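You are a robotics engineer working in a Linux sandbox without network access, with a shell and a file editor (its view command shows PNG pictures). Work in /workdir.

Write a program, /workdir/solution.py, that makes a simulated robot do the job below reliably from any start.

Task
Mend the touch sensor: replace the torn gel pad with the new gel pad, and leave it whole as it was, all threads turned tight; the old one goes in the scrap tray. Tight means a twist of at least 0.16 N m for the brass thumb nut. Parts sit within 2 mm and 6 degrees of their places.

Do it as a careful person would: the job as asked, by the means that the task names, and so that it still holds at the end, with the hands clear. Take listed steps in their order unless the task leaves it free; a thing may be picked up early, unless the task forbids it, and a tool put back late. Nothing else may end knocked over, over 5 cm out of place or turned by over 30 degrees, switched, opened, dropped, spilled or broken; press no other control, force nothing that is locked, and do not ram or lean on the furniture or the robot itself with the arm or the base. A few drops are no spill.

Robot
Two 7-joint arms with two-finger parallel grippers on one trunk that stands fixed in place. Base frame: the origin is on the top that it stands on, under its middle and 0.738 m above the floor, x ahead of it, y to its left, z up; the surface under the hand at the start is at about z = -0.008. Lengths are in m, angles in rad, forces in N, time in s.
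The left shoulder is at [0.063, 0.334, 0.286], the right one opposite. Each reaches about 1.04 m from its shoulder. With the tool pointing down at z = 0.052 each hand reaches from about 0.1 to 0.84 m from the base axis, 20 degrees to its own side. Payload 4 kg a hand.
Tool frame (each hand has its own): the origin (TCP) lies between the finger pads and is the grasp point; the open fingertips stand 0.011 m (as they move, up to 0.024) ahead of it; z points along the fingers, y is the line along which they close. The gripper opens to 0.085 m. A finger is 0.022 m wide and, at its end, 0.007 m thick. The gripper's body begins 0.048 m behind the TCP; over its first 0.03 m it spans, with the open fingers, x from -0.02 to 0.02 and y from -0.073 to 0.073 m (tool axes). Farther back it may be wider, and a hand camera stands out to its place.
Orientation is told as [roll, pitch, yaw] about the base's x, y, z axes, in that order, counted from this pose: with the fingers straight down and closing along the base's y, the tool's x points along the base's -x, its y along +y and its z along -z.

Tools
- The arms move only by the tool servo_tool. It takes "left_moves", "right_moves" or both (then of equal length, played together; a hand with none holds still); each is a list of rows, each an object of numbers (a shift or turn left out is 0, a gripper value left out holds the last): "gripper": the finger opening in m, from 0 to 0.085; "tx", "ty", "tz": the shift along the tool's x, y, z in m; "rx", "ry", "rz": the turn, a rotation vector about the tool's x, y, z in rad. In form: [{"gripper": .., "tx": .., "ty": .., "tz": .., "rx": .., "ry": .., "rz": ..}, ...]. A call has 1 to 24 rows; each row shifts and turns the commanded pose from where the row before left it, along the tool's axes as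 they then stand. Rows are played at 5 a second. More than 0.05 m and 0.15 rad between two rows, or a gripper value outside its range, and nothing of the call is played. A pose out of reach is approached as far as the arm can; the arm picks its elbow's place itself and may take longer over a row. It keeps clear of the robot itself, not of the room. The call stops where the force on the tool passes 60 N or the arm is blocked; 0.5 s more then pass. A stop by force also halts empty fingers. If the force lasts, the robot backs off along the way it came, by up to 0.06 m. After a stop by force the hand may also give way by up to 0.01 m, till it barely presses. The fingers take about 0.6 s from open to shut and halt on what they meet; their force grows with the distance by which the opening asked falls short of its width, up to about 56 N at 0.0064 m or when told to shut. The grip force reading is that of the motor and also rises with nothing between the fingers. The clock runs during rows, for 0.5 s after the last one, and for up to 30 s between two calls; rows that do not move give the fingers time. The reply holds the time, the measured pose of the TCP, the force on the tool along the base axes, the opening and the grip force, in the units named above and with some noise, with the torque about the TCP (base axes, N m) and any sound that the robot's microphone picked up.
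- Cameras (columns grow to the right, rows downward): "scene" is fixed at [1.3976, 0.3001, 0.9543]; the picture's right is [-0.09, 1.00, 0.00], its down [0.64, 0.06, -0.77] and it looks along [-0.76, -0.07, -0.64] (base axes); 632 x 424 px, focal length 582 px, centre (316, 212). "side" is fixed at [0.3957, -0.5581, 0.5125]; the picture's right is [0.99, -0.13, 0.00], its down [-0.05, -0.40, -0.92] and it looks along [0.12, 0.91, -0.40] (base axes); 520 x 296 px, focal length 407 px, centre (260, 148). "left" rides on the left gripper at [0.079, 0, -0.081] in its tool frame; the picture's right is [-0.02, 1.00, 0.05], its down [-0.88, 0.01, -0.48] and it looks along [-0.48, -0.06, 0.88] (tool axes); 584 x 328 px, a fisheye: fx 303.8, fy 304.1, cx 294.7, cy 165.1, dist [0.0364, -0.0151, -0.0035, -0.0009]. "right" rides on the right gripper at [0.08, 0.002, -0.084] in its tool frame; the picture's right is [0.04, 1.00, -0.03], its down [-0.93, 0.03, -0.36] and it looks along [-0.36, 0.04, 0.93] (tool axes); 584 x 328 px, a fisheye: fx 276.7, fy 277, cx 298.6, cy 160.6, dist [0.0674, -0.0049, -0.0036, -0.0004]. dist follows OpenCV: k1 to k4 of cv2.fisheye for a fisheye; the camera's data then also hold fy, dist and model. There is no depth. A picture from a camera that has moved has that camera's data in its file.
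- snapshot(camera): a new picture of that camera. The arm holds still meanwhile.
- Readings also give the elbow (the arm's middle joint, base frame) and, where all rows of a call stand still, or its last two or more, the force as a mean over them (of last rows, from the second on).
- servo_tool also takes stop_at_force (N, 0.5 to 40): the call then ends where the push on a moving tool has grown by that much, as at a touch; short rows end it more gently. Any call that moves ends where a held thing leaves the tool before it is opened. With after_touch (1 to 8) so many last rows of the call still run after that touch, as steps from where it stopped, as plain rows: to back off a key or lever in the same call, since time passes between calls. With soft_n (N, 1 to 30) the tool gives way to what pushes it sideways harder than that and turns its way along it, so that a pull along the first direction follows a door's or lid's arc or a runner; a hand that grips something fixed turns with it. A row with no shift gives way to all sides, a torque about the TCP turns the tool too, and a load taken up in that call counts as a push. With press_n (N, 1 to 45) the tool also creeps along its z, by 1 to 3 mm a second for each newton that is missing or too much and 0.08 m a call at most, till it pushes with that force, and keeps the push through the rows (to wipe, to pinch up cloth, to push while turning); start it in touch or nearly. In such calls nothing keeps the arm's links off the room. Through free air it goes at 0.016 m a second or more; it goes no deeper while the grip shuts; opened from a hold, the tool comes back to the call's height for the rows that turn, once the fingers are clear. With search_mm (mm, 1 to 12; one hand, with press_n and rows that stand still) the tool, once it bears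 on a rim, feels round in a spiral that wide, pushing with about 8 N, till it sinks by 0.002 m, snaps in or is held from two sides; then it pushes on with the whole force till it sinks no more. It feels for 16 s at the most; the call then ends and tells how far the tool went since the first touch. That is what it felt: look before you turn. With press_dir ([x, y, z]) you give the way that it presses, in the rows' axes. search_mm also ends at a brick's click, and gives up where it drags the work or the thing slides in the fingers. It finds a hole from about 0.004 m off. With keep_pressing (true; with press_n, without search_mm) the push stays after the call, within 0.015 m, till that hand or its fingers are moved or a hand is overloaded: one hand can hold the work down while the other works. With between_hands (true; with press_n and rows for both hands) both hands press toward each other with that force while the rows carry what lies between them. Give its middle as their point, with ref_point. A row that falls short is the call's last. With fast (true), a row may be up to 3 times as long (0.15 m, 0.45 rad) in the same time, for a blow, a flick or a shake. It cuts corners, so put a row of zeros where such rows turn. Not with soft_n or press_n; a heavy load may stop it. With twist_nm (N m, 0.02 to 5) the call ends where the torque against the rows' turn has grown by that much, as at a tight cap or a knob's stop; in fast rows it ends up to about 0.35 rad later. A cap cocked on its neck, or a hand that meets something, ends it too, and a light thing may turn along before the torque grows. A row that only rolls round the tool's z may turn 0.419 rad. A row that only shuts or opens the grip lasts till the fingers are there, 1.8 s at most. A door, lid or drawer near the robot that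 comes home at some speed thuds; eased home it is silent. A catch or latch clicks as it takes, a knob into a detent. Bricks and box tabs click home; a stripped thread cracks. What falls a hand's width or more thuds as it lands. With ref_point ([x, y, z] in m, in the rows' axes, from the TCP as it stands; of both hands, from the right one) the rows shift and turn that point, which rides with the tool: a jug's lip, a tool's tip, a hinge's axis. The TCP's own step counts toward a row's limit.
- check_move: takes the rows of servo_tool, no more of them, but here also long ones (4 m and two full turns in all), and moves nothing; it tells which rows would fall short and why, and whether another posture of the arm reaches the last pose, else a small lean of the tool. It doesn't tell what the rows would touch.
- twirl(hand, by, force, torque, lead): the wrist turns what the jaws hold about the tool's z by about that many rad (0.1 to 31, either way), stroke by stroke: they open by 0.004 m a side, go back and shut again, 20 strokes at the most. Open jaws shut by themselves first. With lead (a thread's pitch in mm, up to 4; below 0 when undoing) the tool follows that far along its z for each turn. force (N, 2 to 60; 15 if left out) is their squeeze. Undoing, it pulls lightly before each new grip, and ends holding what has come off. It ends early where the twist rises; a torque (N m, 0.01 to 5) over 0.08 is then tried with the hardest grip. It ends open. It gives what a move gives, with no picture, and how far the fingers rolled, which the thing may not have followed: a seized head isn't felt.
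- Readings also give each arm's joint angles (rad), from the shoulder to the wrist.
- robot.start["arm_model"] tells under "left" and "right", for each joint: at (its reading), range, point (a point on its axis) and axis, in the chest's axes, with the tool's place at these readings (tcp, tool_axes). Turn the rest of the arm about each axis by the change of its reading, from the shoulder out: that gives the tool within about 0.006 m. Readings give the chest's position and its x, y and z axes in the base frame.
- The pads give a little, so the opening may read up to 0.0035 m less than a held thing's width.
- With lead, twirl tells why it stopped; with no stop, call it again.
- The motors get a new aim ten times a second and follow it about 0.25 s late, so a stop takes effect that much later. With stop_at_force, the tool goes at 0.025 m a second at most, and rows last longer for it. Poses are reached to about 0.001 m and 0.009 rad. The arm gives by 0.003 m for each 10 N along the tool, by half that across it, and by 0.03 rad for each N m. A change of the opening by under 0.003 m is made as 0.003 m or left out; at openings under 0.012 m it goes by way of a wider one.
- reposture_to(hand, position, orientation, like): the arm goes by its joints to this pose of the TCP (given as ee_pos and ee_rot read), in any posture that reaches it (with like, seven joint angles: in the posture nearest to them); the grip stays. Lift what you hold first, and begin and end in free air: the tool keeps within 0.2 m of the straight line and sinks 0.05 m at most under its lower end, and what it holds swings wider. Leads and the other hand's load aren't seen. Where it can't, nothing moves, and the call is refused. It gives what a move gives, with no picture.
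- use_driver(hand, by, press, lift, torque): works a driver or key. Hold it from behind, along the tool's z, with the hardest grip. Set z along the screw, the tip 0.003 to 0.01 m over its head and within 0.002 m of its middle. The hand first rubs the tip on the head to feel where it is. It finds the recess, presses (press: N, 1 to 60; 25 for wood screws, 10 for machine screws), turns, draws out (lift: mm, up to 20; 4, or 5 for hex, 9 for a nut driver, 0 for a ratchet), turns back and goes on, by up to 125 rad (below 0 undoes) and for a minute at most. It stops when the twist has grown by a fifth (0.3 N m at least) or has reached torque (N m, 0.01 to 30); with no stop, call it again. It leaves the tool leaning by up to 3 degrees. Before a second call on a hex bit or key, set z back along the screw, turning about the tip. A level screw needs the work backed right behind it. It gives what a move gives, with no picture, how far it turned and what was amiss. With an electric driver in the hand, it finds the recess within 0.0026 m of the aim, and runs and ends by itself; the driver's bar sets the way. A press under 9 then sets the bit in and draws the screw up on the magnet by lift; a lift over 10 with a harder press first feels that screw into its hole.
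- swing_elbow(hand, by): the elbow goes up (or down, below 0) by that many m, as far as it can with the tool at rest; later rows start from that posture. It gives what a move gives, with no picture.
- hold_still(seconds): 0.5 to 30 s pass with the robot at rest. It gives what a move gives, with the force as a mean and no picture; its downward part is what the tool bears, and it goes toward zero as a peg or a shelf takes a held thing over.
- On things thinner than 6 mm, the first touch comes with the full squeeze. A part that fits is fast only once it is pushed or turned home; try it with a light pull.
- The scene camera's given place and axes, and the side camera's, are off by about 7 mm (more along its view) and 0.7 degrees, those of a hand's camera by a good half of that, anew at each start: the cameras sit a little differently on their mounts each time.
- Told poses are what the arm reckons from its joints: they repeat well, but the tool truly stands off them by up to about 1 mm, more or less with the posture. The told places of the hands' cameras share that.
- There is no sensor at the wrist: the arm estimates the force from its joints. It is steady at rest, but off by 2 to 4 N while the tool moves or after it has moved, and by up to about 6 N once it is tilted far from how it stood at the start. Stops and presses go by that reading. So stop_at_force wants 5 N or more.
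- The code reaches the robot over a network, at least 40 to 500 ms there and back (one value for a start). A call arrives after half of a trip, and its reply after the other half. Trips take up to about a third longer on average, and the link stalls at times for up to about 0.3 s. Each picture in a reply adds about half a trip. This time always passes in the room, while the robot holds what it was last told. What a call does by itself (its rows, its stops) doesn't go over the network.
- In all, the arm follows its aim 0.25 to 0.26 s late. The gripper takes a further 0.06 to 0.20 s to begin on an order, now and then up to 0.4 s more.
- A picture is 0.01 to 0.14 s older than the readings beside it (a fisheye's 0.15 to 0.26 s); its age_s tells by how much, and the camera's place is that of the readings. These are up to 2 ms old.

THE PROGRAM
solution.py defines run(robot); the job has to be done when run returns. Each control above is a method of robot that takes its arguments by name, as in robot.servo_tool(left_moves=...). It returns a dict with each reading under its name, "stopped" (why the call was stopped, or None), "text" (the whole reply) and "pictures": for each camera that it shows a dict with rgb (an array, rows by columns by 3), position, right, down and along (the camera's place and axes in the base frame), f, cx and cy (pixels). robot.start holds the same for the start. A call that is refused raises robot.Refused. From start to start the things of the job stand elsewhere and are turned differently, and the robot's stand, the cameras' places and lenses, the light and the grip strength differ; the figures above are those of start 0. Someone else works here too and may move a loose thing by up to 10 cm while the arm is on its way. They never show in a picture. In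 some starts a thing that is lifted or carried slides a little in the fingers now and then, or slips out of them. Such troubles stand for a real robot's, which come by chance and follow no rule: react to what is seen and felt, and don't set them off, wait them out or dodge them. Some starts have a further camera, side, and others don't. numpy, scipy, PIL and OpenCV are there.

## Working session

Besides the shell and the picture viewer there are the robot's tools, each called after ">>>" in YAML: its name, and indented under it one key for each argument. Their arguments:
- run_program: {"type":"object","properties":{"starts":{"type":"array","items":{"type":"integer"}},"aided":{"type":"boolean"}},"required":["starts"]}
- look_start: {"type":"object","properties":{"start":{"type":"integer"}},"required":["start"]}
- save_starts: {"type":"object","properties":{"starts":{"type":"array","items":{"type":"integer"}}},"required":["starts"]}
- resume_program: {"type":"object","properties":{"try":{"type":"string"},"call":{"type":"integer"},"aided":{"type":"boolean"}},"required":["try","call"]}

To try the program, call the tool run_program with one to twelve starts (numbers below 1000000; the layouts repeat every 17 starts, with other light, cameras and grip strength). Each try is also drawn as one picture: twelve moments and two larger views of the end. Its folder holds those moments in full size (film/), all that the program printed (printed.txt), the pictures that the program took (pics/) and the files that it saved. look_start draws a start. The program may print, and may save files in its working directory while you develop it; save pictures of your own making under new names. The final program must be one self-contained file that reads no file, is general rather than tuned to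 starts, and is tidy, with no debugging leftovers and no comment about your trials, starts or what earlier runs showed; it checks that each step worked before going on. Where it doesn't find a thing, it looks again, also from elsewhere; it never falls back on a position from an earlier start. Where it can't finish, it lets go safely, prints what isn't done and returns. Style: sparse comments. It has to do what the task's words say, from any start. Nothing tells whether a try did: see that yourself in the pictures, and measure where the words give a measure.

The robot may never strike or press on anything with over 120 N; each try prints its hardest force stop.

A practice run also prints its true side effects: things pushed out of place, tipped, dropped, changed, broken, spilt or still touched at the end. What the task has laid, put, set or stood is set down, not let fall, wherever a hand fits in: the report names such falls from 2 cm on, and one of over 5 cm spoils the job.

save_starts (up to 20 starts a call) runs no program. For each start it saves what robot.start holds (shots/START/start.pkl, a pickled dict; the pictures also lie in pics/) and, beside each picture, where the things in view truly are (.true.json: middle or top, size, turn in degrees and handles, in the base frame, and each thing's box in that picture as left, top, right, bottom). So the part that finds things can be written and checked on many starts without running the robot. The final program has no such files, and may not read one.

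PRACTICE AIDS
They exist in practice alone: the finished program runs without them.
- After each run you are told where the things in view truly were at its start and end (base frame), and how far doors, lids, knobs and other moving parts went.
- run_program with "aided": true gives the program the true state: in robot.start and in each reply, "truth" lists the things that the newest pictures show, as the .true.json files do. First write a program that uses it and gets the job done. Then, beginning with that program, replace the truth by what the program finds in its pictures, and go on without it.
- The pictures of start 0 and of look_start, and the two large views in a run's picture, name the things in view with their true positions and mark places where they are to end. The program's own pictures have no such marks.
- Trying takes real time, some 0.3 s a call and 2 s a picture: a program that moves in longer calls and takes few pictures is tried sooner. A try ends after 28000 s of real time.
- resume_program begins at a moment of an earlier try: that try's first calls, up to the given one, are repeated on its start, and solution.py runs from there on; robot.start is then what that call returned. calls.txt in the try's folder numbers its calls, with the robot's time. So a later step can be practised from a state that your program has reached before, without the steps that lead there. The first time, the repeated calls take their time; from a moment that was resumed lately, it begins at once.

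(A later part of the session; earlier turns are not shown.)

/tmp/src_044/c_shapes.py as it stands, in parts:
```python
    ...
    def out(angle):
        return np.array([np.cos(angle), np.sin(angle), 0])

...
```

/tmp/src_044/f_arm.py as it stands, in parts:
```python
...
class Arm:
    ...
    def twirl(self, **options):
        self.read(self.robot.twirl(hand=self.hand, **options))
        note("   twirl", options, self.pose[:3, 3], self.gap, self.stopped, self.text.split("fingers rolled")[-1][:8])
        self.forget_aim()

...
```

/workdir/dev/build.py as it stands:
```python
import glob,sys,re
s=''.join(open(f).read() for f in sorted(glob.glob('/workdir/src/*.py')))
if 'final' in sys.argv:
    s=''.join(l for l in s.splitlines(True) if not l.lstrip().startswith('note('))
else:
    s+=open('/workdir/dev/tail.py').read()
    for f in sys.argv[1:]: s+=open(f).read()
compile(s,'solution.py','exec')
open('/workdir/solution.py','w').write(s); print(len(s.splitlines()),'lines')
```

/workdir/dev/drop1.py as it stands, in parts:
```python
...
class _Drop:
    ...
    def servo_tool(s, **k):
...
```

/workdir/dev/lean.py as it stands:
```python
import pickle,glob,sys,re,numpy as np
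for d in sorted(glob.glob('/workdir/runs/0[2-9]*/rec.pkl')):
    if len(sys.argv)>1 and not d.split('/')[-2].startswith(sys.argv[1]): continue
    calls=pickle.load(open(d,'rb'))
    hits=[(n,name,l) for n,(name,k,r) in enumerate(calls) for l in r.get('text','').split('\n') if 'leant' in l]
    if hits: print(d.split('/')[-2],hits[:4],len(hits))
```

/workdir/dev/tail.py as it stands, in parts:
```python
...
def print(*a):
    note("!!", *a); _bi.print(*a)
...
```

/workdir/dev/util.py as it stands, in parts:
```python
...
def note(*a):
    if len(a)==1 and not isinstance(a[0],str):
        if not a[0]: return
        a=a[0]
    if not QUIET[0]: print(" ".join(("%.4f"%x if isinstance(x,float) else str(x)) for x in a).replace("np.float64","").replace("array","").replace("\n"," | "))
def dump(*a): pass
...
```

>>> run_program:
  starts: [226,230,231,232,233,234,235,236,237,238,240,243]

```text
start 226: the program ran to its end; ended at 1597 s after 487 calls; force stops 0; side effects: none; picture: runs/046_start226/film.png
truly, at the start (base frame, m): new gel pad middle [0.549, 0.465, 0.006], turned 112.0 degrees; dust hood middle [0.447, 0.285, 0.076], turned 47.0 degrees; scrap tray top [0.368, 0.054, -0.002], turned 71.0 degrees; leaflet middle [0.304, 0.542, 0.135], turned 49.0 degrees; scrap tray middle [0.368, 0.054, 0.008], turned 71.0 degrees
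truly, at the end (base frame, m): new gel pad middle [0.447, 0.286, 0.06], turned -133.0 degrees; dust hood middle [0.447, 0.285, 0.076], turned 47.0 degrees; torn gel pad middle [0.368, 0.054, 0.01], turned -49.0 degrees; scrap tray top [0.369, 0.054, -0.002], turned 71.0 degrees
The sensor is mended, and the torn pad is in the scrap tray.
wall 1781

start 230: the program ran to its end; ended at 1468 s after 444 calls; force stops 0; side effects: none; picture: runs/046_start230/film.png
truly, at the start (base frame, m): new gel pad middle [0.776, 0.507, 0.002], turned -173.0 degrees; dust hood middle [0.651, 0.345, 0.067], turned 41.0 degrees; scrap tray top [0.501, 0.148, -0.006], turned 18.0 degrees; leaflet middle [0.432, 0.485, 0.126], turned 30.0 degrees; scrap tray middle [0.501, 0.148, 0.004], turned 18.0 degrees
truly, at the end (base frame, m): new gel pad middle [0.651, 0.344, 0.052], turned -139.0 degrees; dust hood middle [0.651, 0.345, 0.067], turned 41.0 degrees; torn gel pad middle [0.502, 0.149, 0.006], turned -12.0 degrees; scrap tray top [0.501, 0.148, -0.006], turned 18.0 degrees
The sensor is mended, and the torn pad is in the scrap tray.
wall 1683

start 231: the program ran to its end; ended at 1764 s after 572 calls; force stops 0; side effects: none; picture: runs/046_start231/film.png
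truly, at the start (base frame, m): new gel pad middle [0.527, 0.596, 0.008], turned 78.0 degrees; dust hood middle [0.575, 0.415, 0.083], turned 52.0 degrees; scrap tray top [0.433, 0.23, -0.001], turned 55.0 degrees; leaflet middle [0.344, 0.618, 0.137], turned 61.0 degrees; scrap tray middle [0.433, 0.23, 0.009], turned 55.0 degrees
truly, at the end (base frame, m): new gel pad middle [0.575, 0.415, 0.065], turned 52.0 degrees; dust hood middle [0.575, 0.415, 0.083], turned 52.0 degrees; torn gel pad middle [0.434, 0.231, 0.012], turned -5.0 degrees; scrap tray top [0.433, 0.23, -0.001], turned 55.0 degrees
new gel pad: it did not go on
new gel pad: it did not go on
second thumb nut: the fingers missed it
dust hood: it lies badly in the fingers
The sensor is mended, and the torn pad is in the scrap tray.
wall 1940

start 232: the program ran to its end; ended at 1245 s after 421 calls; force stops 0; side effects: none; picture: runs/046_start232/film.png
truly, at the start (base frame, m): new gel pad middle [0.274, -0.577, 0.01], turned 60.0 degrees; dust hood middle [0.336, -0.449, 0.076], turned -46.0 degrees; scrap tray top [0.196, -0.259, 0.002], turned -70.0 degrees; leaflet middle [0.546, -0.274, 0.124], turned -56.0 degrees; scrap tray middle [0.196, -0.259, 0.012], turned -70.0 degrees
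truly, at the end (base frame, m): new gel pad middle [0.337, -0.448, 0.061], turned -47.0 degrees; dust hood middle [0.336, -0.449, 0.076], turned -47.0 degrees; torn gel pad middle [0.197, -0.258, 0.014], turned 20.0 degrees; scrap tray top [0.196, -0.259, 0.002], turned -70.0 degrees
The sensor is mended, and the torn pad is in the scrap tray.
wall 1397

start 233: the program ran to its end; ended at 1747 s after 485 calls; force stops 0; side effects: none; picture: runs/046_start233/film.png
truly, at the start (base frame, m): new gel pad middle [0.594, 0.458, 0.007], turned -108.0 degrees; dust hood middle [0.597, 0.287, 0.081], turned 40.0 degrees; scrap tray top [0.436, 0.18, -0.003], turned 52.0 degrees; leaflet middle [0.373, 0.511, 0.133], turned 31.0 degrees; scrap tray middle [0.436, 0.18, 0.008], turned 52.0 degrees
truly, at the end (base frame, m): new gel pad middle [0.598, 0.287, 0.064], turned -140.0 degrees; dust hood middle [0.597, 0.287, 0.081], turned 40.0 degrees; torn gel pad middle [0.437, 0.18, 0.011], turned -8.0 degrees; scrap tray top [0.437, 0.18, -0.003], turned 52.0 degrees
new gel pad: it did not go on
The sensor is mended, and the torn pad is in the scrap tray.
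wall 1921

start 234: the program ran to its end; ended at 1325 s after 426 calls; force stops 0; side effects: none; picture: runs/046_start234/film.png
truly, at the start (base frame, m): new gel pad middle [0.71, 0.489, 0.009], turned 81.0 degrees; dust hood middle [0.609, 0.386, 0.083], turned 45.0 degrees; scrap tray top [0.54, 0.197, 0.0], turned 37.0 degrees; leaflet middle [0.328, 0.507, 0.139], turned 30.0 degrees; scrap tray middle [0.54, 0.197, 0.011], turned 37.0 degrees
truly, at the end (base frame, m): new gel pad middle [0.609, 0.386, 0.066], turned 45.0 degrees; dust hood middle [0.609, 0.386, 0.083], turned 45.0 degrees; torn gel pad middle [0.54, 0.197, 0.013], turned -22.0 degrees; scrap tray top [0.54, 0.197, 0.0], turned 37.0 degrees
The sensor is mended, and the torn pad is in the scrap tray.
wall 1507

start 235: the program ran to its end; ended at 1492 s after 462 calls; force stops 0; side effects: none; picture: runs/046_start235/film.png
truly, at the start (base frame, m): new gel pad middle [0.716, 0.314, 0.009], turned -67.0 degrees; dust hood middle [0.514, 0.247, 0.078], turned 45.0 degrees; scrap tray top [0.32, 0.104, 0.0], turned 7.0 degrees; leaflet middle [0.435, 0.506, 0.122], turned 59.0 degrees; scrap tray middle [0.32, 0.104, 0.011], turned 7.0 degrees
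truly, at the end (base frame, m): new gel pad middle [0.514, 0.248, 0.062], turned 45.0 degrees; dust hood middle [0.514, 0.247, 0.078], turned 45.0 degrees; torn gel pad middle [0.32, 0.106, 0.013], turned -54.0 degrees; scrap tray top [0.32, 0.104, 0.0], turned 7.0 degrees
light ring: the fingers missed it
The sensor is mended, and the torn pad is in the scrap tray.
wall 1650

start 236: the program ran to its end; ended at 1617 s after 510 calls; force stops 0; side effects: none; picture: runs/046_start236/film.png
truly, at the start (base frame, m): new gel pad middle [0.107, 0.212, 0.004], turned -75.0 degrees; dust hood middle [0.144, 0.065, 0.077], turned 96.0 degrees; scrap tray top [0.216, -0.158, -0.005], turned 95.0 degrees; scrap tray middle [0.216, -0.158, 0.006], turned 95.0 degrees
truly, at the end (base frame, m): new gel pad middle [0.143, 0.065, 0.06], turned -84.0 degrees; dust hood middle [0.144, 0.065, 0.077], turned 96.0 degrees; torn gel pad middle [0.214, -0.158, 0.008], turned 35.0 degrees; scrap tray top [0.216, -0.158, -0.005], turned 95.0 degrees
The sensor is mended, and the torn pad is in the scrap tray.
wall 1843

start 237: the program ran to its end; ended at 1569 s after 498 calls; force stops 0; side effects: none; picture: runs/046_start237/film.png
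truly, at the start (base frame, m): new gel pad middle [0.666, 0.185, 0.009], turned -118.0 degrees; dust hood middle [0.615, 0.3, 0.076], turned 42.0 degrees; scrap tray top [0.473, 0.06, 0.001], turned -2.0 degrees; leaflet middle [0.403, 0.456, 0.131], turned 58.0 degrees; scrap tray middle [0.473, 0.06, 0.011], turned -2.0 degrees
truly, at the end (base frame, m): new gel pad middle [0.615, 0.299, 0.06], turned -138.0 degrees; dust hood middle [0.615, 0.3, 0.076], turned 42.0 degrees; torn gel pad middle [0.472, 0.061, 0.013], turned -32.0 degrees; scrap tray top [0.473, 0.06, 0.001], turned -2.0 degrees
light ring: stopped in row 7 (left hand): the held thing left the tool; the commanded pose is now the measured one
light ring: it is not seen where it should be
The sensor is mended, and the torn pad is in the scrap tray.
wall 1773

start 238: the program ran to its end; ended at 1589 s after 483 calls; force stops 0; side effects: none; picture: runs/046_start238/film.png
truly, at the start (base frame, m): new gel pad middle [0.598, 0.289, 0.004], turned -59.0 degrees; dust hood middle [0.498, 0.207, 0.074], turned 40.0 degrees; scrap tray top [0.275, 0.183, -0.004], turned 34.0 degrees; leaflet middle [0.444, 0.464, 0.121], turned 38.0 degrees; scrap tray middle [0.275, 0.183, 0.007], turned 34.0 degrees
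truly, at the end (base frame, m): new gel pad middle [0.498, 0.207, 0.057], turned 41.0 degrees; dust hood middle [0.498, 0.207, 0.074], turned 40.0 degrees; torn gel pad middle [0.275, 0.183, 0.008], turned -26.0 degrees; scrap tray top [0.275, 0.183, -0.004], turned 34.0 degrees
dust hood: stopped in row 1 (left hand): the held thing left the tool; the commanded pose is now the measured one
The sensor is mended, and the torn pad is in the scrap tray.
wall 1792

start 240: the program ran to its end; ended at 1316 s after 437 calls; force stops 0; side effects: none; picture: runs/046_start240/film.png
truly, at the start (base frame, m): new gel pad middle [0.054, 0.07, 0.01], turned -155.0 degrees; dust hood middle [0.162, -0.005, 0.079], turned 130.0 degrees; scrap tray top [0.271, -0.175, 0.001], turned 157.0 degrees; scrap tray middle [0.271, -0.175, 0.011], turned 157.0 degrees
truly, at the end (base frame, m): new gel pad middle [0.162, -0.005, 0.063], turned 130.0 degrees; dust hood middle [0.162, -0.005, 0.079], turned 130.0 degrees; torn gel pad middle [0.271, -0.175, 0.014], turned 127.0 degrees; scrap tray top [0.271, -0.175, 0.001], turned 157.0 degrees
dust hood: it is not seen where it should be
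The sensor is mended, and the torn pad is in the scrap tray.
wall 1520

start 243: the program ran to its end; ended at 1755 s after 576 calls; force stops 0; side effects: none; picture: runs/046_start243/film.png
truly, at the start (base frame, m): new gel pad middle [0.549, 0.465, 0.006], turned 112.0 degrees; dust hood middle [0.447, 0.285, 0.076], turned 47.0 degrees; scrap tray top [0.368, 0.054, -0.002], turned 71.0 degrees; leaflet middle [0.304, 0.542, 0.135], turned 49.0 degrees; scrap tray middle [0.368, 0.054, 0.008], turned 71.0 degrees
truly, at the end (base frame, m): new gel pad middle [0.446, 0.285, 0.06], turned -133.0 degrees; dust hood middle [0.447, 0.285, 0.076], turned 47.0 degrees; torn gel pad middle [0.367, 0.053, 0.01], turned -49.0 degrees; scrap tray top [0.368, 0.054, -0.002], turned 71.0 degrees
new gel pad: it lies badly in the fingers
new gel pad: it did not go on
new gel pad: it did not go on
clamp plate: stopped in row 3 (left hand): the held thing left the tool; the commanded pose is now the measured one
The sensor is mended, and the torn pad is in the scrap tray.
wall 1946
```

```bash
cd /workdir; sed -i 's/for _,l in rows\[:12\]+rows\[12:-22:6\]+rows\[-22:\]: print(l)/for l in sorted(l for _,l in rows): print(l)/' dev/elb3.py; python3 dev/elb3.py 046 | sed 's/np.float64//g'; echo lean:; python3 dev/lean.py 046; echo; python3 dev/elb3.py 041 | cut -c1-22,85-120 | paste - - 
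```

```text
24
046_start226       380 from -1.50 rolled 0.04 strokes 2 to -1.45 back -0.00pi j7 -1.16 sw 0.19 total 45.1 t 12 the twist at the wri
046_start226       453 from -1.50 rolled 0.04 strokes 2 to -1.27 back -0.06pi j7 -1.06 sw 0.12 total 45.1 t 12 the twist at the wri
046_start230       349 from -1.50 rolled 1.22 strokes 3 to 0.25 back -0.17pi j7 0.23 sw -0.06 total 40.2 t 15 the twist at the wri
046_start230       413 from -1.50 rolled 1.20 strokes 3 to -0.15 back -0.05pi j7 -0.12 sw 0.00 total 40.2 t 14 the twist at the wri
046_start231       448 from -1.50 rolled 0.37 strokes 2 to -1.12 back -0.01pi j7 -0.91 sw 0.22 total 36.4 t 12 the twist at the wri
046_start231       509 from -1.50 rolled 0.30 strokes 2 to -0.95 back -0.08pi j7 -0.76 sw 0.16 total 36.3 t 13 the twist at the wri
046_start232       338 from -1.50 rolled 1.99 strokes 3 to -0.48 back 0.31pi j7 0.46 sw 0.02 total 29.0 t 16 the twist at the wri
046_start232       390 from -1.50 rolled 2.09 strokes 3 to -0.30 back 0.28pi j7 0.34 sw 0.01 total 29.1 t 16 the twist at the wri
046_start233       388 from -1.50 rolled 1.71 strokes 3 to -0.80 back 0.32pi j7 -0.68 sw 0.13 total 40.7 t 16 the twist at the wri
046_start233       452 from -1.50 rolled 1.61 strokes 3 to -0.90 back 0.32pi j7 -0.76 sw 0.12 total 40.6 t 16 the twist at the wri
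046_start234       337 from -1.50 rolled 2.01 strokes 3 to -0.20 back 0.23pi j7 -0.15 sw 0.04 total 35.0 t 16 the twist at the wri
046_start234       395 from -1.50 rolled 1.99 strokes 3 to -0.18 back 0.21pi j7 -0.13 sw 0.02 total 35.0 t 16 the twist at the wri
046_start235       370 from -1.50 rolled 2.37 strokes 3 to 0.03 back 0.27pi j7 0.00 sw -0.04 total 35.4 t 17 the twist at the wri
046_start235       428 from -1.50 rolled 2.39 strokes 3 to 0.05 back 0.27pi j7 -0.01 sw -0.06 total 35.4 t 17 the twist at the wri
046_start236       407 from -1.50 rolled 0.19 strokes 2 to -1.25 back -0.02pi j7 0.74 sw 0.45 total 42.2 t 12 the twist at the wri
046_start236       477 from -1.50 rolled 0.19 strokes 2 to -1.23 back -0.02pi j7 0.68 sw 0.39 total 42.2 t 12 the twist at the wri
046_start237       399 from -1.50 rolled 0.54 strokes 2 to -1.36 back 0.13pi j7 -1.15 sw 0.24 total 39.6 t 13 the twist at the wri
046_start237       464 from -1.51 rolled 0.66 strokes 2 to -1.12 back 0.09pi j7 -0.94 sw 0.17 total 39.7 t 14 the twist at the wri
046_start238       359 from -1.50 rolled 0.04 strokes 2 to -1.43 back -0.01pi j7 -1.19 sw 0.19 total 42.1 t 12 the twist at the wri
046_start238       430 from -1.50 rolled 0.30 strokes 2 to -0.93 back -0.09pi j7 -0.81 sw 0.07 total 42.3 t 13 the twist at the wri
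046_start240       332 from -1.50 rolled 1.99 strokes 3 to -0.31 back 0.25pi j7 -0.53 sw -0.14 total 35.0 t 16 the twist at the wri
046_start240       390 from -1.50 rolled 2.01 strokes 3 to -0.31 back 0.26pi j7 -0.49 sw -0.15 total 35.0 t 16 the twist at the wri
046_start243       475 from -1.50 rolled 1.17 strokes 3 to -0.15 back -0.06pi j7 -0.12 sw -0.01 total 43.2 t 14 the twist at the wri
046_start243       544 from -1.50 rolled 1.06 strokes 3 to -0.31 back -0.04pi j7 -0.29 sw -0.01 total 43.1 t 14 the twist at the wri
[((0.9), 0.54, (2.59), '046_start236', 182), ((0.94), 0.55, (2.34), '046_start236', 146), ((0.96), 0.55, (2.33), '046_start236', 158), ((0.96), 0.55, (2.34), '046_start236', 148), ((0.97), 0.55, (2.33), '046_start236', 153), ((1.19), 0.51, (1.86), '046_start232', 135), ((1.2), 0.51, (1.86), '046_start232', 133), ((1.25), 0.5, (1.87), '046_start232', 140)]
lean:

24	041_start207       300w -0.41 total 32.5 t 42 the twist at
041_start207       330w -0.37 total 33.2 t 42 the twist at	041_start208       393w -0.38 total 41.4 t 28 the twist at
041_start208       428w -0.39 total 41.6 t 28 the twist at	041_start209       318w -0.23 total 42.8 t 38 the twist at
041_start209       350w -0.23 total 43.1 t 38 the twist at	041_start210       297w -0.20 total 33.1 t 51 the twist at
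041_start210       325w -0.16 total 33.2 t 51 the twist at	041_start211       333w -0.16 total 43.8 t 40 the twist at
041_start211       365w -0.26 total 43.1 t 39 the twist at	041_start212       355w -0.09 total 40.5 t 26 the twist at
041_start212       387w -0.08 total 40.4 t 26 the twist at	041_start213       349sw 0.03 total 39.7 t 26 the twist at
041_start213       379w -0.16 total 39.6 t 25 the twist at	041_start214       300sw -0.13 total 36.5 t 65 the twist a
041_start214       328sw -0.02 total 36.5 t 65 the twist a	041_start216       347w -0.17 total 40.5 t 28 the twist at
041_start216       378w -0.24 total 40.8 t 27 the twist at	041_start217       327sw -0.27 total 35.0 t 54 the twist a
041_start217       357sw -0.28 total 35.4 t 55 the twist a	041_start3056      306sw -0.33 total 35.5 t 54 the twist a
041_start3056      335sw -0.36 total 35.4 t 56 the twist a	041_start4063      319w -0.48 total 41.9 t 29 the twist at
041_start4063      352w -0.39 total 41.6 t 28 the twist at	[(np.float64(0.7), 0.5 0.58, np.float64(-3.74), '041_start
```

```bash
cd /workdir && for s in 231 233 243; do echo "== $s"; sed -n '/bring new gel pad/,/bring light ring put_on/p' runs/046_start$s/log.txt | grep -v likeliest | cut -c1-210; done; grep -c "pad: it did not go on" runs/0[2-4]*/printed.txt | grep -v ':0'
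```

```text
== 231
[217  784.7] === bring new gel pad put_on_seat
[224  794.5] inspect new gel pad [1.   0.97 0.94] [ 0.5276  0.5954 -0.0048] [-0.3 -0.3 -0. ] -0.2000
[228  803.4]    grip 0.0363 51.8000 0.0364 [-0.6  0.2 -0. ] twist 0.8500 0.0000 0.0000 [ 0.  0. 28.]
[232  808.2]    in hand [0.95 0.91 0.87] -1.1000 -2.8000
[234  816.9]    touch at 2.1000 [0.8 0.1]
[235  818.5]    touch at 2.2000 [0.7 0.2]
[236  836.0]    press 12 {'search_mm': 3} [0.5756 0.415  0.0831]  [': [-0.0003, 0.0002, 0.0001]\nchest position: [0.0, 0.0, 0.2859]\nchest axes: [[1.0, 0.0, 0.0002], [0.0, 1.0, 0.0001], [-0.0002, -0.0001, 1.0]]
[236  836.0] !! new gel pad: it did not go on
[237  840.0]    pull 25.6000  : [-0.3, 0.8, -2.4] | left
[242  853.1]    touch at 2.4000 [0.4 0.3]
[243  854.6]    touch at 2.6000 [0.4 0.5]
[252  868.2]    confirm new gel pad [ 0.5303  0.5652 -0.0048] [6.93 0.  ]
[258  877.1] inspect new gel pad [1.   0.97 0.94] [ 0.53    0.5656 -0.0048] [-0.2  0.4  0. ] 0.2000
[262  886.3]    grip 0.0363 52.2000 0.0364 [-0.4 -0.2 -0.2] twist -0.3400 0.0000 0.0000 [ 0.  0. 28.]
[267  893.3]    in hand [0.87 0.83 0.79] -0.7000 -2.6000
[269  902.1]    touch at 2.6000 [-0.  -0.2]
[270  903.7]    touch at 2.6000 [ 0.2 -0.1]
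[271  921.2]    press 12 {'search_mm': 3} [0.5749 0.4134 0.0836]  [': [-0.0004, -0.001, 0.0]\nchest position: [0.0, 0.0, 0.2859]\nchest axes: [[1.0, 0.0, 0.0001], [0.0, 1.0, 0.0001], [-0.0001, -0.0001, 1.0]]']
[271  921.2] !! new gel pad: it did not go on
[272  925.2]    pull 24.9000  : [-0.4, 0.9, -2.5] | left
[277  938.4]    touch at 2.7000 [0.9 1.1]
[278  940.0]    touch at 2.8000 [0.8 0.4]
[287  953.5]    confirm new gel pad [ 0.5314  0.5654 -0.0048] [6.9304 0.    ]
[293  962.5] inspect new gel pad [1.   0.97 0.94] [ 0.5309  0.5656 -0.0048] [-0.5  0.2  0. ] 0.0000
[297  971.5]    grip 0.0363 51.3000 0.0364 [-0.2 -0.1 -0.2] twist -0.3400 -0.0000 -0.0000 [ 0.  0. 28.]
[302  978.4]    in hand [0.79 0.76 0.71] -0.5000 -0.2000
[304  987.1]    touch at 2.7000 [1.1 0.7]
[305  988.8]    touch at 2.9000 [0.6 0.9]
[306 1000.5]    press 12 {'search_mm': 3} [0.5741 0.4144 0.0807] : it sank and bears again, or is held from [': [-0.0025, -0.0014, -0.0031]\nchest position: [0.0, 0.0, 0.2859]\nchest axes: [[1.0, 0.0, 0.0], [0.
[311 1006.2] inspect new gel pad [1.   0.97 0.94] [0.5747 0.4151 0.0525] [0.8 0.  0. ] 0.0000
[311 1006.2] === bring light ring put_on_seat
== 233
[227  970.7] === bring new gel pad put_on_seat
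[234  980.7] inspect new gel pad [1.   0.97 0.94] [ 0.5946  0.4568 -0.0064] [-0.6  0.3  0. ] -0.3000
[238  989.9]    grip 0.0364 73.4000 0.0366 [-0.4 -1.  -0.4] twist 1.0200 -0.0000 -0.0000 [ 0.  0. 28.]
[242  994.5]    in hand [0.43 0.66 0.6 ] 1.7000 -2.7000
[244 1002.4]    touch at 5.2000 [ 0.1 -0.1]
[245 1004.0]    touch at 5.2000 [-0.  -0.2]
[246 1012.5]    press 12 {'search_mm': 3} [0.5945 0.2857 0.0841] : it sank and bears again, or is held from [': [-0.0026, -0.0007, -0.0012]\nchest position: [-0.0, 0.0001, 0.2859]\nchest axes: [[1.0, 0.0, 0.0],
[246 1012.5] !! new gel pad: it did not go on
[247 1016.4]    pull 30.2000  : [0.9, -0.1, -3.4] | left
[251 1026.9]    touch at 5.6000 [-0.1 -1.1]
[252 1028.4]    touch at 5.6000 [-0.4 -0.4]
[262 1044.7]    confirm new gel pad [ 0.5993  0.4374 -0.0064] [40.1851  0.    ]
[268 1051.6] inspect new gel pad [1.   0.97 0.94] [ 0.5989  0.4371 -0.0064] [-0.5 -0.   0. ] -0.1000
[272 1060.0]    grip 0.0364 80.4000 0.0366 [-0.1 -0.4 -0.6] twist 0.5000 -0.0000 0.0000 [ 0.  0. 28.]
[276 1064.5]    in hand [0.86 0.82 0.78] -0.6000 -0.6000
[278 1073.0]    touch at 2.7000 [0.3 0.1]
[279 1074.7]    touch at 3.0000 [0.5 0.1]
[280 1087.7]    press 12 {'search_mm': 3} [0.5976 0.2866 0.0802] : it sank and bears again, or is held from [': [0.0002, 0.0, -0.003]\nchest position: [-0.0, 0.0001, 0.2859]\nchest axes: [[1.0, 0.0, 0.0], [0.0,
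[285 1093.0] inspect new gel pad [1.   0.97 0.94] [0.5982 0.2867 0.0511] [ 0.7 -0.4 -0. ] -0.2000
[285 1093.0] === bring light ring put_on_seat
== 243
[223  814.5] === bring new gel pad put_on_seat
[231  824.0] inspect new gel pad [1.   0.97 0.94] [ 0.5483  0.4662 -0.0062] [ 0.4 -0.4  0. ] -0.1000
[235  831.8]    grip 0.0344 90.2000 0.0343 [-1.  -0.  -0.7] twist -1.4600 0.0000 0.0000 [ 0.  0. 28.]
[240  839.5]    in hand [0.63 0.6  0.56] 0.3000 -3.9000
[240  839.5] !! new gel pad: it lies badly in the fingers
[241  843.4]    pull 29.8000  : [-0.1, 2.1, -1.6] | left
[246  854.0]    touch at 10.3000 [0.9 0.4]
[247  855.4]    touch at 10.5000 [1.1 0.5]
[248  855.4]    in hand [0.27 0.5  0.48] -1.9000 -1.9000
[257  868.5]    confirm new gel pad [ 0.552   0.4466 -0.0062] [-175.8631    0.    ]
[263  875.2] inspect new gel pad [1.   0.97 0.94] [ 0.5517  0.4464 -0.0062] [0.2 0.3 0. ] -0.1000
[267  882.7]    grip 0.0344 86.2000 0.0343 [-0.1  0.2 -0.3] twist -0.1600 0.0000 0.0000 [ 0.  0. 28.]
[272  888.5]    in hand [0.75 0.72 0.68] 0.2000 -1.8000
[274  896.1]    touch at 2.0000 [ 0.3 -0.2]
[275  897.5]    touch at 2.0000 [ 0.4 -0.1]
[276  914.7]    press 12 {'search_mm': 3} [0.4461 0.2853 0.0784]  [': [-0.0005, -0.0001, 0.0]\nchest position: [-0.0, 0.0002, 0.2858]\nchest axes: [[1.0, 0.0, 0.0001], [0.0, 1.0, 0.0001], [-0.0001, -0.0001, 1.0
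[276  914.7] !! new gel pad: it did not go on
[277  918.5]    pull 26.6000  : [1.0, 1.1, -2.9] | left_
[282  930.3]    touch at 2.3000 [-0.2  0.3]
[283  931.6]    touch at 2.1000 [0.3 0.7]
[292  944.3]    confirm new gel pad [ 0.5508  0.4505 -0.0062] [-178.2548    0.    ]
[298  950.8] inspect new gel pad [1.   0.97 0.94] [ 0.5505  0.4508 -0.0062] [ 0.3 -0.3  0. ] -0.0000
[302  958.5]    grip 0.0344 82.5000 0.0343 [-0.4  0.4 -0.3] twist -0.2100 0.0000 -0.0000 [ 0.  0. 28.]
[307  963.9]    in hand [0.76 0.72 0.68] 0.7000 -2.1000
[309  971.2]    touch at 2.4000 [-0.2 -0.4]
[310  972.6]    touch at 2.4000 [ 0.3 -0.5]
[311  989.6]    press 12 {'search_mm': 3} [0.4457 0.2857 0.0787]  [': [-0.0004, 0.0008, -0.0001]\nchest position: [-0.0, 0.0002, 0.2858]\nchest axes: [[1.0, 0.0, 0.0], [0.0, 1.0, 0.0], [0.0, 0.0, 1.0]]']
[311  989.6] !! new gel pad: it did not go on
[312  993.4]    pull 28.8000  : [1.7, 0.1, -1.0] | left_
[317 1005.2]    touch at 2.6000 [-0.2  0.4]
[318 1006.5]    touch at 2.7000 [0.2 0.5]
[327 1019.0]    confirm new gel pad [ 0.5506  0.4511 -0.0062] [-178.2834    0.    ]
[333 1025.8] inspect new gel pad [1.   0.97 0.94] [ 0.5502  0.4511 -0.0062] [ 0.4 -0.   0. ] -0.0000
[337 1033.1]    grip 0.0344 89.3000 0.0343 [-0.5 -0.3 -0.5] twist -0.2100 -0.0000 -0.0000 [ 0.  0. 28.]
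[342 1038.6]    in hand [0.88 0.84 0.8 ] 0.4000 -0.8000
[344 1046.4]    touch at -0.2000 [-0.2 -0.2]
[349 1050.8] inspect new gel pad [0.99 0.96 0.93] [0.446  0.2859 0.0478] [-0.2 -0.2 -0. ] -0.1000
[349 1050.8] === bring light ring put_on_seat
runs/037_start4211/printed.txt:1
runs/046_start231/printed.txt:2
runs/046_start233/printed.txt:1
runs/046_start243/printed.txt:2
```

```bash
cd /workdir && cat > dev/tw.py <<'EOF'
import pickle,sys
for run in sys.argv[1:]:
    calls=pickle.load(open(f'/workdir/runs/{run}/rec.pkl','rb')); print(run)
    idx=[n for n,(name,k,r) in enumerate(calls) if name=='twirl' and k['by']>0]
    for i,n in enumerate(idx):
        if any(calls[m][2]['stopped'] for m in idx[i:i+3]):
            r=calls[n][2]; h=calls[n][1]['hand']
            extra=[l for l in r['text'].split('\n') if not l.startswith(('left_','right_','chest','t:'))]
            print(' ',n,'dt %.1f'%(r['t']-calls[n-1][2]['t']),'yaw %.2f>%.2f'%(calls[n-1][2][h+'_ee_rot'][2],r[h+'_ee_rot'][2]),r[h+'_moment'],r[h+'_finger_gap'],extra)
EOF
python3 dev/tw.py 046_start226 046_start238 046_start236 046_start231 046_start243; grep ' grip ' runs/046_start226/log.txt | cut -c1-50 | tail -4
```

```text
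046_start226
  374 dt 9.2 yaw -1.68>1.60 [-0.04, -0.1, -0.04] 0.0328 ['fingers rolled: 3.002', 'strokes: 2']
  377 dt 10.2 yaw -1.68>1.60 [-0.21, 0.14, 0.05] 0.034 ['fingers rolled: 3.002', 'strokes: 2']
  380 dt 11.5 yaw -1.68>-1.72 [-0.3, 0.34, 0.0] 0.0328 ['fingers rolled: 0.035', 'strokes: 2', 'stopped: the twist at the wrist rose to the torque asked for']
  447 dt 9.3 yaw -1.85>1.44 [-0.06, -0.06, 0.02] 0.0332 ['fingers rolled: 3.002', 'strokes: 2']
  450 dt 11.0 yaw -1.84>1.44 [0.22, -0.03, 0.06] 0.0332 ['fingers rolled: 3.002', 'strokes: 2']
  453 dt 12.0 yaw -1.85>-2.07 [-0.09, 0.37, 0.09] 0.0335 ['fingers rolled: 0.035', 'strokes: 2', 'stopped: the twist at the wrist rose to the torque asked for']
046_start238
  353 dt 9.5 yaw -1.85>1.44 [-0.14, 0.08, -0.12] 0.0324 ['fingers rolled: 3.002', 'strokes: 2']
  356 dt 8.9 yaw -1.84>1.44 [-0.24, -0.15, -0.2] 0.0327 ['fingers rolled: 3.002', 'strokes: 2']
  359 dt 11.5 yaw -1.85>-1.92 [-0.34, -0.18, -0.05] 0.0327 ['fingers rolled: 0.035', 'strokes: 2', 'stopped: the twist at the wrist rose to the torque asked for']
  424 dt 9.2 yaw -2.00>1.29 [-0.22, -0.44, 0.06] 0.0324 ['fingers rolled: 3.002', 'strokes: 2']
  427 dt 9.2 yaw -1.99>1.29 [-0.18, -0.15, -0.05] 0.0324 ['fingers rolled: 3.002', 'strokes: 2']
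  430 dt 12.6 yaw -1.99>-2.56 [-0.09, -0.16, 0.0] 0.0324 ['fingers rolled: 0.297', 'strokes: 2', 'stopped: the twist at the wrist rose to the torque asked for']
046_start236
  401 dt 9.3 yaw -0.24>3.04 [0.21, -0.26, 0.11] 0.0344 ['fingers rolled: 3.002', 'strokes: 2']
  404 dt 9.0 yaw -0.25>3.03 [0.01, -0.09, 0.22] 0.0344 ['fingers rolled: 3.002', 'strokes: 2']
  407 dt 11.9 yaw -0.25>-0.50 [-0.07, -0.17, -0.14] 0.0347 ['fingers rolled: 0.192', 'strokes: 2', 'stopped: the twist at the wrist rose to the torque asked for']
  471 dt 9.2 yaw -0.31>2.97 [-0.08, -0.24, 0.27] 0.0347 ['fingers rolled: 3.002', 'strokes: 2']
  474 dt 9.3 yaw -0.32>2.97 [0.09, -0.19, 0.12] 0.0344 ['fingers rolled: 3.002', 'strokes: 2']
  477 dt 11.9 yaw -0.32>-0.58 [0.23, -0.13, -0.06] 0.0344 ['fingers rolled: 0.192', 'strokes: 2', 'stopped: the twist at the wrist rose to the torque asked for']
046_start231
  442 dt 9.5 yaw -1.42>1.86 [-0.23, -0.01, -0.06] 0.0351 ['fingers rolled: 3.002', 'strokes: 2']
  445 dt 9.4 yaw -1.42>1.86 [-0.36, -0.05, 0.02] 0.0351 ['fingers rolled: 3.002', 'strokes: 2']
  448 dt 12.4 yaw -1.43>-1.81 [-0.22, -0.07, 0.01] 0.0347 ['fingers rolled: 0.367', 'strokes: 2', 'stopped: the twist at the wrist rose to the torque asked for']
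  503 dt 9.4 yaw -1.53>1.75 [-0.28, 0.16, -0.03] 0.0347 ['fingers rolled: 3.002', 'strokes: 2']
  506 dt 9.4 yaw -1.53>1.75 [-0.13, -0.24, -0.1] 0.0347 ['fingers rolled: 3.002', 'strokes: 2']
  509 dt 12.8 yaw -1.54>-2.08 [-0.04, -0.02, -0.12] 0.0351 ['fingers rolled: 0.297', 'strokes: 2', 'stopped: the twist at the wrist rose to the torque asked for']
046_start243
  469 dt 9.2 yaw -1.68>1.60 [-0.08, 0.05, 0.12] 0.0324 ['fingers rolled: 3.002', 'strokes: 2']
  472 dt 9.2 yaw -1.68>1.61 [-0.16, 0.16, -0.09] 0.0324 ['fingers rolled: 3.002', 'strokes: 2']
  475 dt 14.0 yaw -1.68>-3.03 [-0.09, 0.0, 0.13] 0.0328 ['fingers rolled: 1.169', 'strokes: 3', 'stopped: the twist at the wrist rose to the torque asked for']
  538 dt 9.2 yaw -1.84>1.44 [-0.28, 0.13, 0.05] 0.0328 ['fingers rolled: 3.002', 'strokes: 2']
  541 dt 9.1 yaw -1.85>1.44 [-0.35, 0.12, 0.11] 0.0324 ['fingers rolled: 3.002', 'strokes: 2']
  544 dt 13.6 yaw -1.85>-3.03 [-0.26, -0.27, 0.17] 0.0324 ['fingers rolled: 1.065', 'strokes: 3', 'stopped: the twist at the wrist rose to the torque asked for']
[304  943.5]    grip 0.0528 36.0000 0.0527 [ 0.2 -
[325  971.7]    grip 0.0224 35.8000 0.0223 [ 1.2 -
[396 1260.1]    grip 0.0224 36.0000 0.0223 [ 0.2 -
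[468 1559.2]    grip 0.0164 34.3000 0.0162 [ 0.1 -
```

```bash
cd /workdir && python3 dev/build.py final && cp solution.py /tmp/final_047.py && rm -rf /tmp/src_047 && cp -r src /tmp/src_047 && cat > solution.py <<'EOF'
import numpy as np
def run(robot):
    def nuts(tag):
        r = robot.snapshot(camera="scene")
        print(tag, [(np.round(t["centre"], 4).tolist(), {k: v for k, v in t.items() if "turn" in k or "yaw" in k}) for t in r["truth"] if "nut" in t["name"] and "centre" in t])
    still = [{"tz": 0.0}] * 5
    def servo(rows, **k):
        r = robot.servo_tool(left_moves=rows, **k); return r
    nuts("as left")
    r = servo([{"gripper": 0.0}] + still); print("gripped", r["left_ee_rot"][2], r["left_moment"][2], r["left_grasp_force"])
    for k in range(8):
        r = servo([{"rz": 0.006}] + still); print(" +", r["left_ee_rot"][2], r["left_moment"][2])
        if k % 2: nuts("  nut")
    for k in range(3):
        r = servo([{"rz": 0.01}] * 6 + still); print(" ++", r["left_ee_rot"][2], r["left_moment"][2]); nuts("  nut")
    r = servo([{"gripper": 0.033}] + still); print("open", r["left_ee_rot"][2], r["left_moment"][2])
    for q in (0.16, 0.26, 0.4):
        r = robot.twirl(hand="left", by=0.6, lead=1.0, torque=q, force=30); print("twirl", q, r["left_ee_rot"][2], r["stopped"]); nuts("  nut")
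    r = servo([{"gripper": 0.0}] + still); print("gripped", r["left_ee_rot"][2], r["left_moment"][2])
    for k in range(8):
        r = servo([{"rz": -0.01}] * (1 + k) + still); print(" -", r["left_ee_rot"][2], r["left_moment"][2]); nuts("  nut")
    servo([{"gripper": 0.033}] + still)
    for q in (0.1, 0.16, 0.26):
        r = robot.twirl(hand="left", by=0.8, lead=1.0, torque=q, force=30); print("twirl", q, r["left_ee_rot"][2], r["stopped"]); nuts("  nut")
EOF
sed -n 380p runs/046_start226/calls.txt
```

```text
1771 lines
380 1239.8 s twirl
```

>>> resume_program:
  try: "046_start226"
  call: 380
  aided: true

```text
start 226: the program ran to its end; ended at 1360 s after 51 calls; force stops 0; side effects: the hand isn't clear of ts pad; picture: runs/047_start226/film.png
truly, at the start (base frame, m): new gel pad middle [0.549, 0.465, 0.006], turned 112.0 degrees; dust hood middle [0.447, 0.285, 0.076], turned 47.0 degrees; scrap tray top [0.368, 0.054, -0.002], turned 71.0 degrees; leaflet middle [0.304, 0.542, 0.135], turned 49.0 degrees; scrap tray middle [0.368, 0.054, 0.008], turned 71.0 degrees
truly, at the end (base frame, m): new gel pad middle [0.447, 0.286, 0.06], turned -133.0 degrees; light ring middle [0.447, 0.285, 0.056], turned 47.0 degrees; clamp plate middle [0.447, 0.285, 0.064], turned 47.0 degrees; brass thumb nut middle [0.537, 0.39, 0.002], turned 62.0 degrees; brass thumb nut middle [0.474, 0.315, 0.076], turned -18.0 degrees; dust hood middle [0.177, 0.029, 0.029], turned -88.0 degrees; torn gel pad middle [0.368, 0.054, 0.01], turned -49.0 degrees; scrap tray top [0.369, 0.054, -0.002], turned 71.0 degrees; leaflet middle [0.304, 0.542, 0.135], turned 49.0 degrees; scrap tray middle [0.369, 0.054, 0.008], turned 71.0 degrees
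as left [([0.537, 0.39, 0.002], {'yaw': 62.0})]
gripped -1.723 0.09 35.6
 + -1.726 0.13
 + -1.731 0.15
  nut [([0.537, 0.39, 0.002], {'yaw': 62.0})]
 + -1.738 0.23
 + -1.743 0.21
  nut [([0.537, 0.39, 0.002], {'yaw': 62.0})]
 + -1.749 0.17
 + -1.754 0.17
  nut [([0.537, 0.39, 0.002], {'yaw': 62.0})]
 + -1.761 0.21
 + -1.768 0.25
  nut [([0.537, 0.39, 0.002], {'yaw': 62.0})]
 ++ -1.826 0.06
  nut [([0.537, 0.39, 0.002], {'yaw': 62.0})]
 ++ -1.89 0.01
  nut [([0.537, 0.39, 0.002], {'yaw': 62.0})]
 ++ -1.95 0.07
  nut [([0.537, 0.39, 0.002], {'yaw': 62.0})]
open -1.95 0.01
twirl 0.16 -1.986 the twist at the wrist rose to the torque asked for
  nut [([0.537, 0.39, 0.002], {'yaw': 62.0}), ([0.474, 0.315, 0.076], {'yaw': -22.0})]
twirl 0.26 -2.286 the twist at the wrist rose to the torque asked for
  nut [([0.537, 0.39, 0.002], {'yaw': 62.0}), ([0.474, 0.315, 0.076], {'yaw': -22.0})]
twirl 0.4 -2.892 None
  nut [([0.537, 0.39, 0.002], {'yaw': 62.0}), ([0.474, 0.315, 0.076], {'yaw': -23.0})]
gripped -2.888 -0.07
 - -2.878 -0.02
  nut [([0.537, 0.39, 0.002], {'yaw': 62.0}), ([0.474, 0.315, 0.076], {'yaw': -23.0})]
 - -2.859 0.21
  nut [([0.537, 0.39, 0.002], {'yaw': 62.0}), ([0.474, 0.315, 0.076], {'yaw': -22.0})]
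 - -2.824 0.22
  nut [([0.537, 0.39, 0.002], {'yaw': 62.0}), ([0.474, 0.315, 0.076], {'yaw': -22.0})]
 - -2.791 0.13
  nut [([0.537, 0.39, 0.002], {'yaw': 62.0}), ([0.474, 0.315, 0.076], {'yaw': -22.0})]
 - -2.744 0.07
  nut [([0.537, 0.39, 0.002], {'yaw': 62.0}), ([0.474, 0.315, 0.076], {'yaw': -22.0})]
 - -2.684 -0.02
  nut [([0.537, 0.39, 0.002], {'yaw': 62.0}), ([0.474, 0.315, 0.076], {'yaw': -22.0})]
 - -2.617 -0.16
  nut [([0.537, 0.39, 0.002], {'yaw': 62.0}), ([0.474, 0.315, 0.076], {'yaw': -20.0})]
 - -2.536 -0.05
  nut [([0.537, 0.39, 0.002], {'yaw': 62.0}), ([0.474, 0.315, 0.076], {'yaw': -15.0})]
twirl 0.1 -2.55 the twist at the wrist rose to the torque asked for
  nut [([0.537, 0.39, 0.002], {'yaw': 62.0}), ([0.474, 0.315, 0.076], {'yaw': -11.0})]
twirl 0.16 -2.7 the twist at the wrist rose to the torque asked for
  nut [([0.537, 0.39, 0.002], {'yaw': 62.0}), ([0.474, 0.315, 0.076], {'yaw': -18.0})]
twirl 0.26 -2.737 the twist at the wrist rose to the torque asked for
  nut [([0.537, 0.39, 0.002], {'yaw': 62.0}), ([0.474, 0.315, 0.076], {'yaw': -18.0})]
```

```bash
cd /workdir && cp solution.py dev/x7.py; cp /tmp/final_047.py solution.py; cat runs/047_start226/printed.txt | cut -c1-200
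```

```text
as left [([0.537, 0.39, 0.002], {'yaw': 62.0})]
gripped -1.723 0.09 35.6
 + -1.726 0.13
 + -1.731 0.15
  nut [([0.537, 0.39, 0.002], {'yaw': 62.0})]
 + -1.738 0.23
 + -1.743 0.21
  nut [([0.537, 0.39, 0.002], {'yaw': 62.0})]
 + -1.749 0.17
 + -1.754 0.17
  nut [([0.537, 0.39, 0.002], {'yaw': 62.0})]
 + -1.761 0.21
 + -1.768 0.25
  nut [([0.537, 0.39, 0.002], {'yaw': 62.0})]
 ++ -1.826 0.06
  nut [([0.537, 0.39, 0.002], {'yaw': 62.0})]
 ++ -1.89 0.01
  nut [([0.537, 0.39, 0.002], {'yaw': 62.0})]
 ++ -1.95 0.07
  nut [([0.537, 0.39, 0.002], {'yaw': 62.0})]
open -1.95 0.01
twirl 0.16 -1.986 the twist at the wrist rose to the torque asked for
  nut [([0.537, 0.39, 0.002], {'yaw': 62.0}), ([0.474, 0.315, 0.076], {'yaw': -22.0})]
twirl 0.26 -2.286 the twist at the wrist rose to the torque asked for
  nut [([0.537, 0.39, 0.002], {'yaw': 62.0}), ([0.474, 0.315, 0.076], {'yaw': -22.0})]
twirl 0.4 -2.892 None
  nut [([0.537, 0.39, 0.002], {'yaw': 62.0}), ([0.474, 0.315, 0.076], {'yaw': -23.0})]
gripped -2.888 -0.07
 - -2.878 -0.02
  nut [([0.537, 0.39, 0.002], {'yaw': 62.0}), ([0.474, 0.315, 0.076], {'yaw': -23.0})]
 - -2.859 0.21
  nut [([0.537, 0.39, 0.002], {'yaw': 62.0}), ([0.474, 0.315, 0.076], {'yaw': -22.0})]
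 - -2.824 0.22
  nut [([0.537, 0.39, 0.002], {'yaw': 62.0}), ([0.474, 0.315, 0.076], {'yaw': -22.0})]
 - -2.791 0.13
  nut [([0.537, 0.39, 0.002], {'yaw': 62.0}), ([0.474, 0.315, 0.076], {'yaw': -22.0})]
 - -2.744 0.07
  nut [([0.537, 0.39, 0.002], {'yaw': 62.0}), ([0.474, 0.315, 0.076], {'yaw': -22.0})]
 - -2.684 -0.02
  nut [([0.537, 0.39, 0.002], {'yaw': 62.0}), ([0.474, 0.315, 0.076], {'yaw': -22.0})]
 - -2.617 -0.16
  nut [([0.537, 0.39, 0.002], {'yaw': 62.0}), ([0.474, 0.315, 0.076], {'yaw': -20.0})]
 - -2.536 -0.05
  nut [([0.537, 0.39, 0.002], {'yaw': 62.0}), ([0.474, 0.315, 0.076], {'yaw': -15.0})]
twirl 0.1 -2.55 the twist at the wrist rose to the torque asked for
  nut [([0.537, 0.39, 0.002], {'yaw': 62.0}), ([0.474, 0.315, 0.076], {'yaw': -11.0})]
twirl 0.16 -2.7 the twist at the wrist rose to the torque asked for
  nut [([0.537, 0.39, 0.002], {'yaw': 62.0}), ([0.474, 0.315, 0.076], {'yaw': -18.0})]
twirl 0.26 -2.737 the twist at the wrist rose to the torque asked for
  nut [([0.537, 0.39, 0.002], {'yaw': 62.0}), ([0.474, 0.315, 0.076], {'yaw': -18.0})]
```

```bash
cd /workdir && grep -l -E "twirl" dev/x*.py dev/e*.py dev/m*.py; grep -n -E "torque|moment" dev/x[1-6].py dev/e[1-3].py dev/m[1-5].py | cut -c1-200 | head -30; for d in runs/00*; do n=$(grep -c -i -E "torque|crack|strip" $d/printed.txt); [ $n -gt 0 ] && echo $d $n; done; grep -l -i -E "crack|strip" runs/*/printed.txt runs/*/log.txt | head; for d in runs/0*; do grep -h -o -E "^TIGHT[A-Z, ]* = [0-9.]+" $d/solution.py; done | uniq -c
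```

```text
dev/x2.py
dev/x5.py
dev/x7.py
dev/e2.py
dev/elb.py
dev/elb2.py
dev/elb3.py
dev/ends.py
dev/x5.py:17:            d=a.take(robot.twirl(hand='left',by=3.0 if k==0 else 31,lead=1.0,torque=0.25)); a.show('TW')
dev/e2.py:240:f.r('''            arm.twirl(by=31.0 if k else 5.0, lead=1.0, torque=self.TIGHT)''','''            arm.twirl(by=12.5 if k else 5.0, lead=1.0, torque=self.TIGHT, force=30)''')
runs/007_start1 3
    126 TIGHT = 0.26
     12 TIGHT, STROKE = 0.26
```

```bash
cd /workdir && cat > dev/x8.py <<'EOF'
import numpy as np
def run(robot):
    S = {"r": robot.start}
    still = [{"tz": 0.0}] * 3
    wrap = lambda a: (a + np.pi) % (2 * np.pi) - np.pi
    def servo(rows, **k):
        S["r"] = r = robot.servo_tool(left_moves=rows, **k)
        if "crack" in r["text"]: print("CRACK", r["left_moment"])
        return r
    yaw = lambda: S["r"]["left_ee_rot"][2]
    def roll(by):
        n = int(abs(by) / 0.2) + 1; return servo([{"rz": float(by / n)}] * n + still)
    def to(y): roll(-wrap(y - yaw()))
    def angle():
        r = robot.snapshot(camera="scene")
        a = [t["yaw"] for t in r["truth"] if "nut" in t["name"] and "centre" in t and t["centre"][2] > 0.05]
        return a[0] if a else None
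    shut = lambda: servo([{"gripper": 0.011}] + still)
    free = lambda: servo([{"gripper": 0.033}] + still)
    y0 = -1.68
    to(-2.5); print("as left", angle())
    for q, backs in ((0.26, (0.5, 0.9, 1.3, 1.7, 2.1, 2.5, 2.9, 3.1, 3.2, 3.3)), (0.16, (0.9, 1.7, 2.5))):
        for back in backs:
            to(y0); roll(2.0); shut(); roll(-back); free(); out = []
            for _ in range(4):
                to(y0 - 1.5); to(y0)
                S["r"] = r = robot.twirl(hand="left", by=3.0, lead=1.0, torque=q, force=30)
                out.append(r["text"].split("fingers rolled: ")[1][:5].strip())
                servo([{"tz": float(r["left_ee_pos"][2] - robot.start["left_ee_pos"][2])}] + still)
                if r["stopped"]: break
            to(-2.5); print("std", q, "back", back, out, "angle", angle(), (r["stopped"] or "")[:20])
    for rep in range(4):
        to(-2.9); shut(); roll(-0.7); free(); to(-2.05); shut(); row = []
        for k in range(34):
            r = roll(0.03); row.append((angle() if k % 2 == 0 else None, r["left_moment"][2]))
            if len(row) > 2 and abs(np.mean([m for _, m in row[-2:]])) > 0.55: break
        print("cal", row); free()
    for q in (0.35, 0.5, 0.7, 1.0):
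        to(-2.1); S["r"] = r = robot.twirl(hand="left", by=1.5, lead=1.0, torque=q, force=30)
        print("over", q, r["stopped"], "crack" in r["text"], end=" "); to(-2.5); print(angle())
EOF
cp dev/x8.py solution.py
```

```text
(no output)
```

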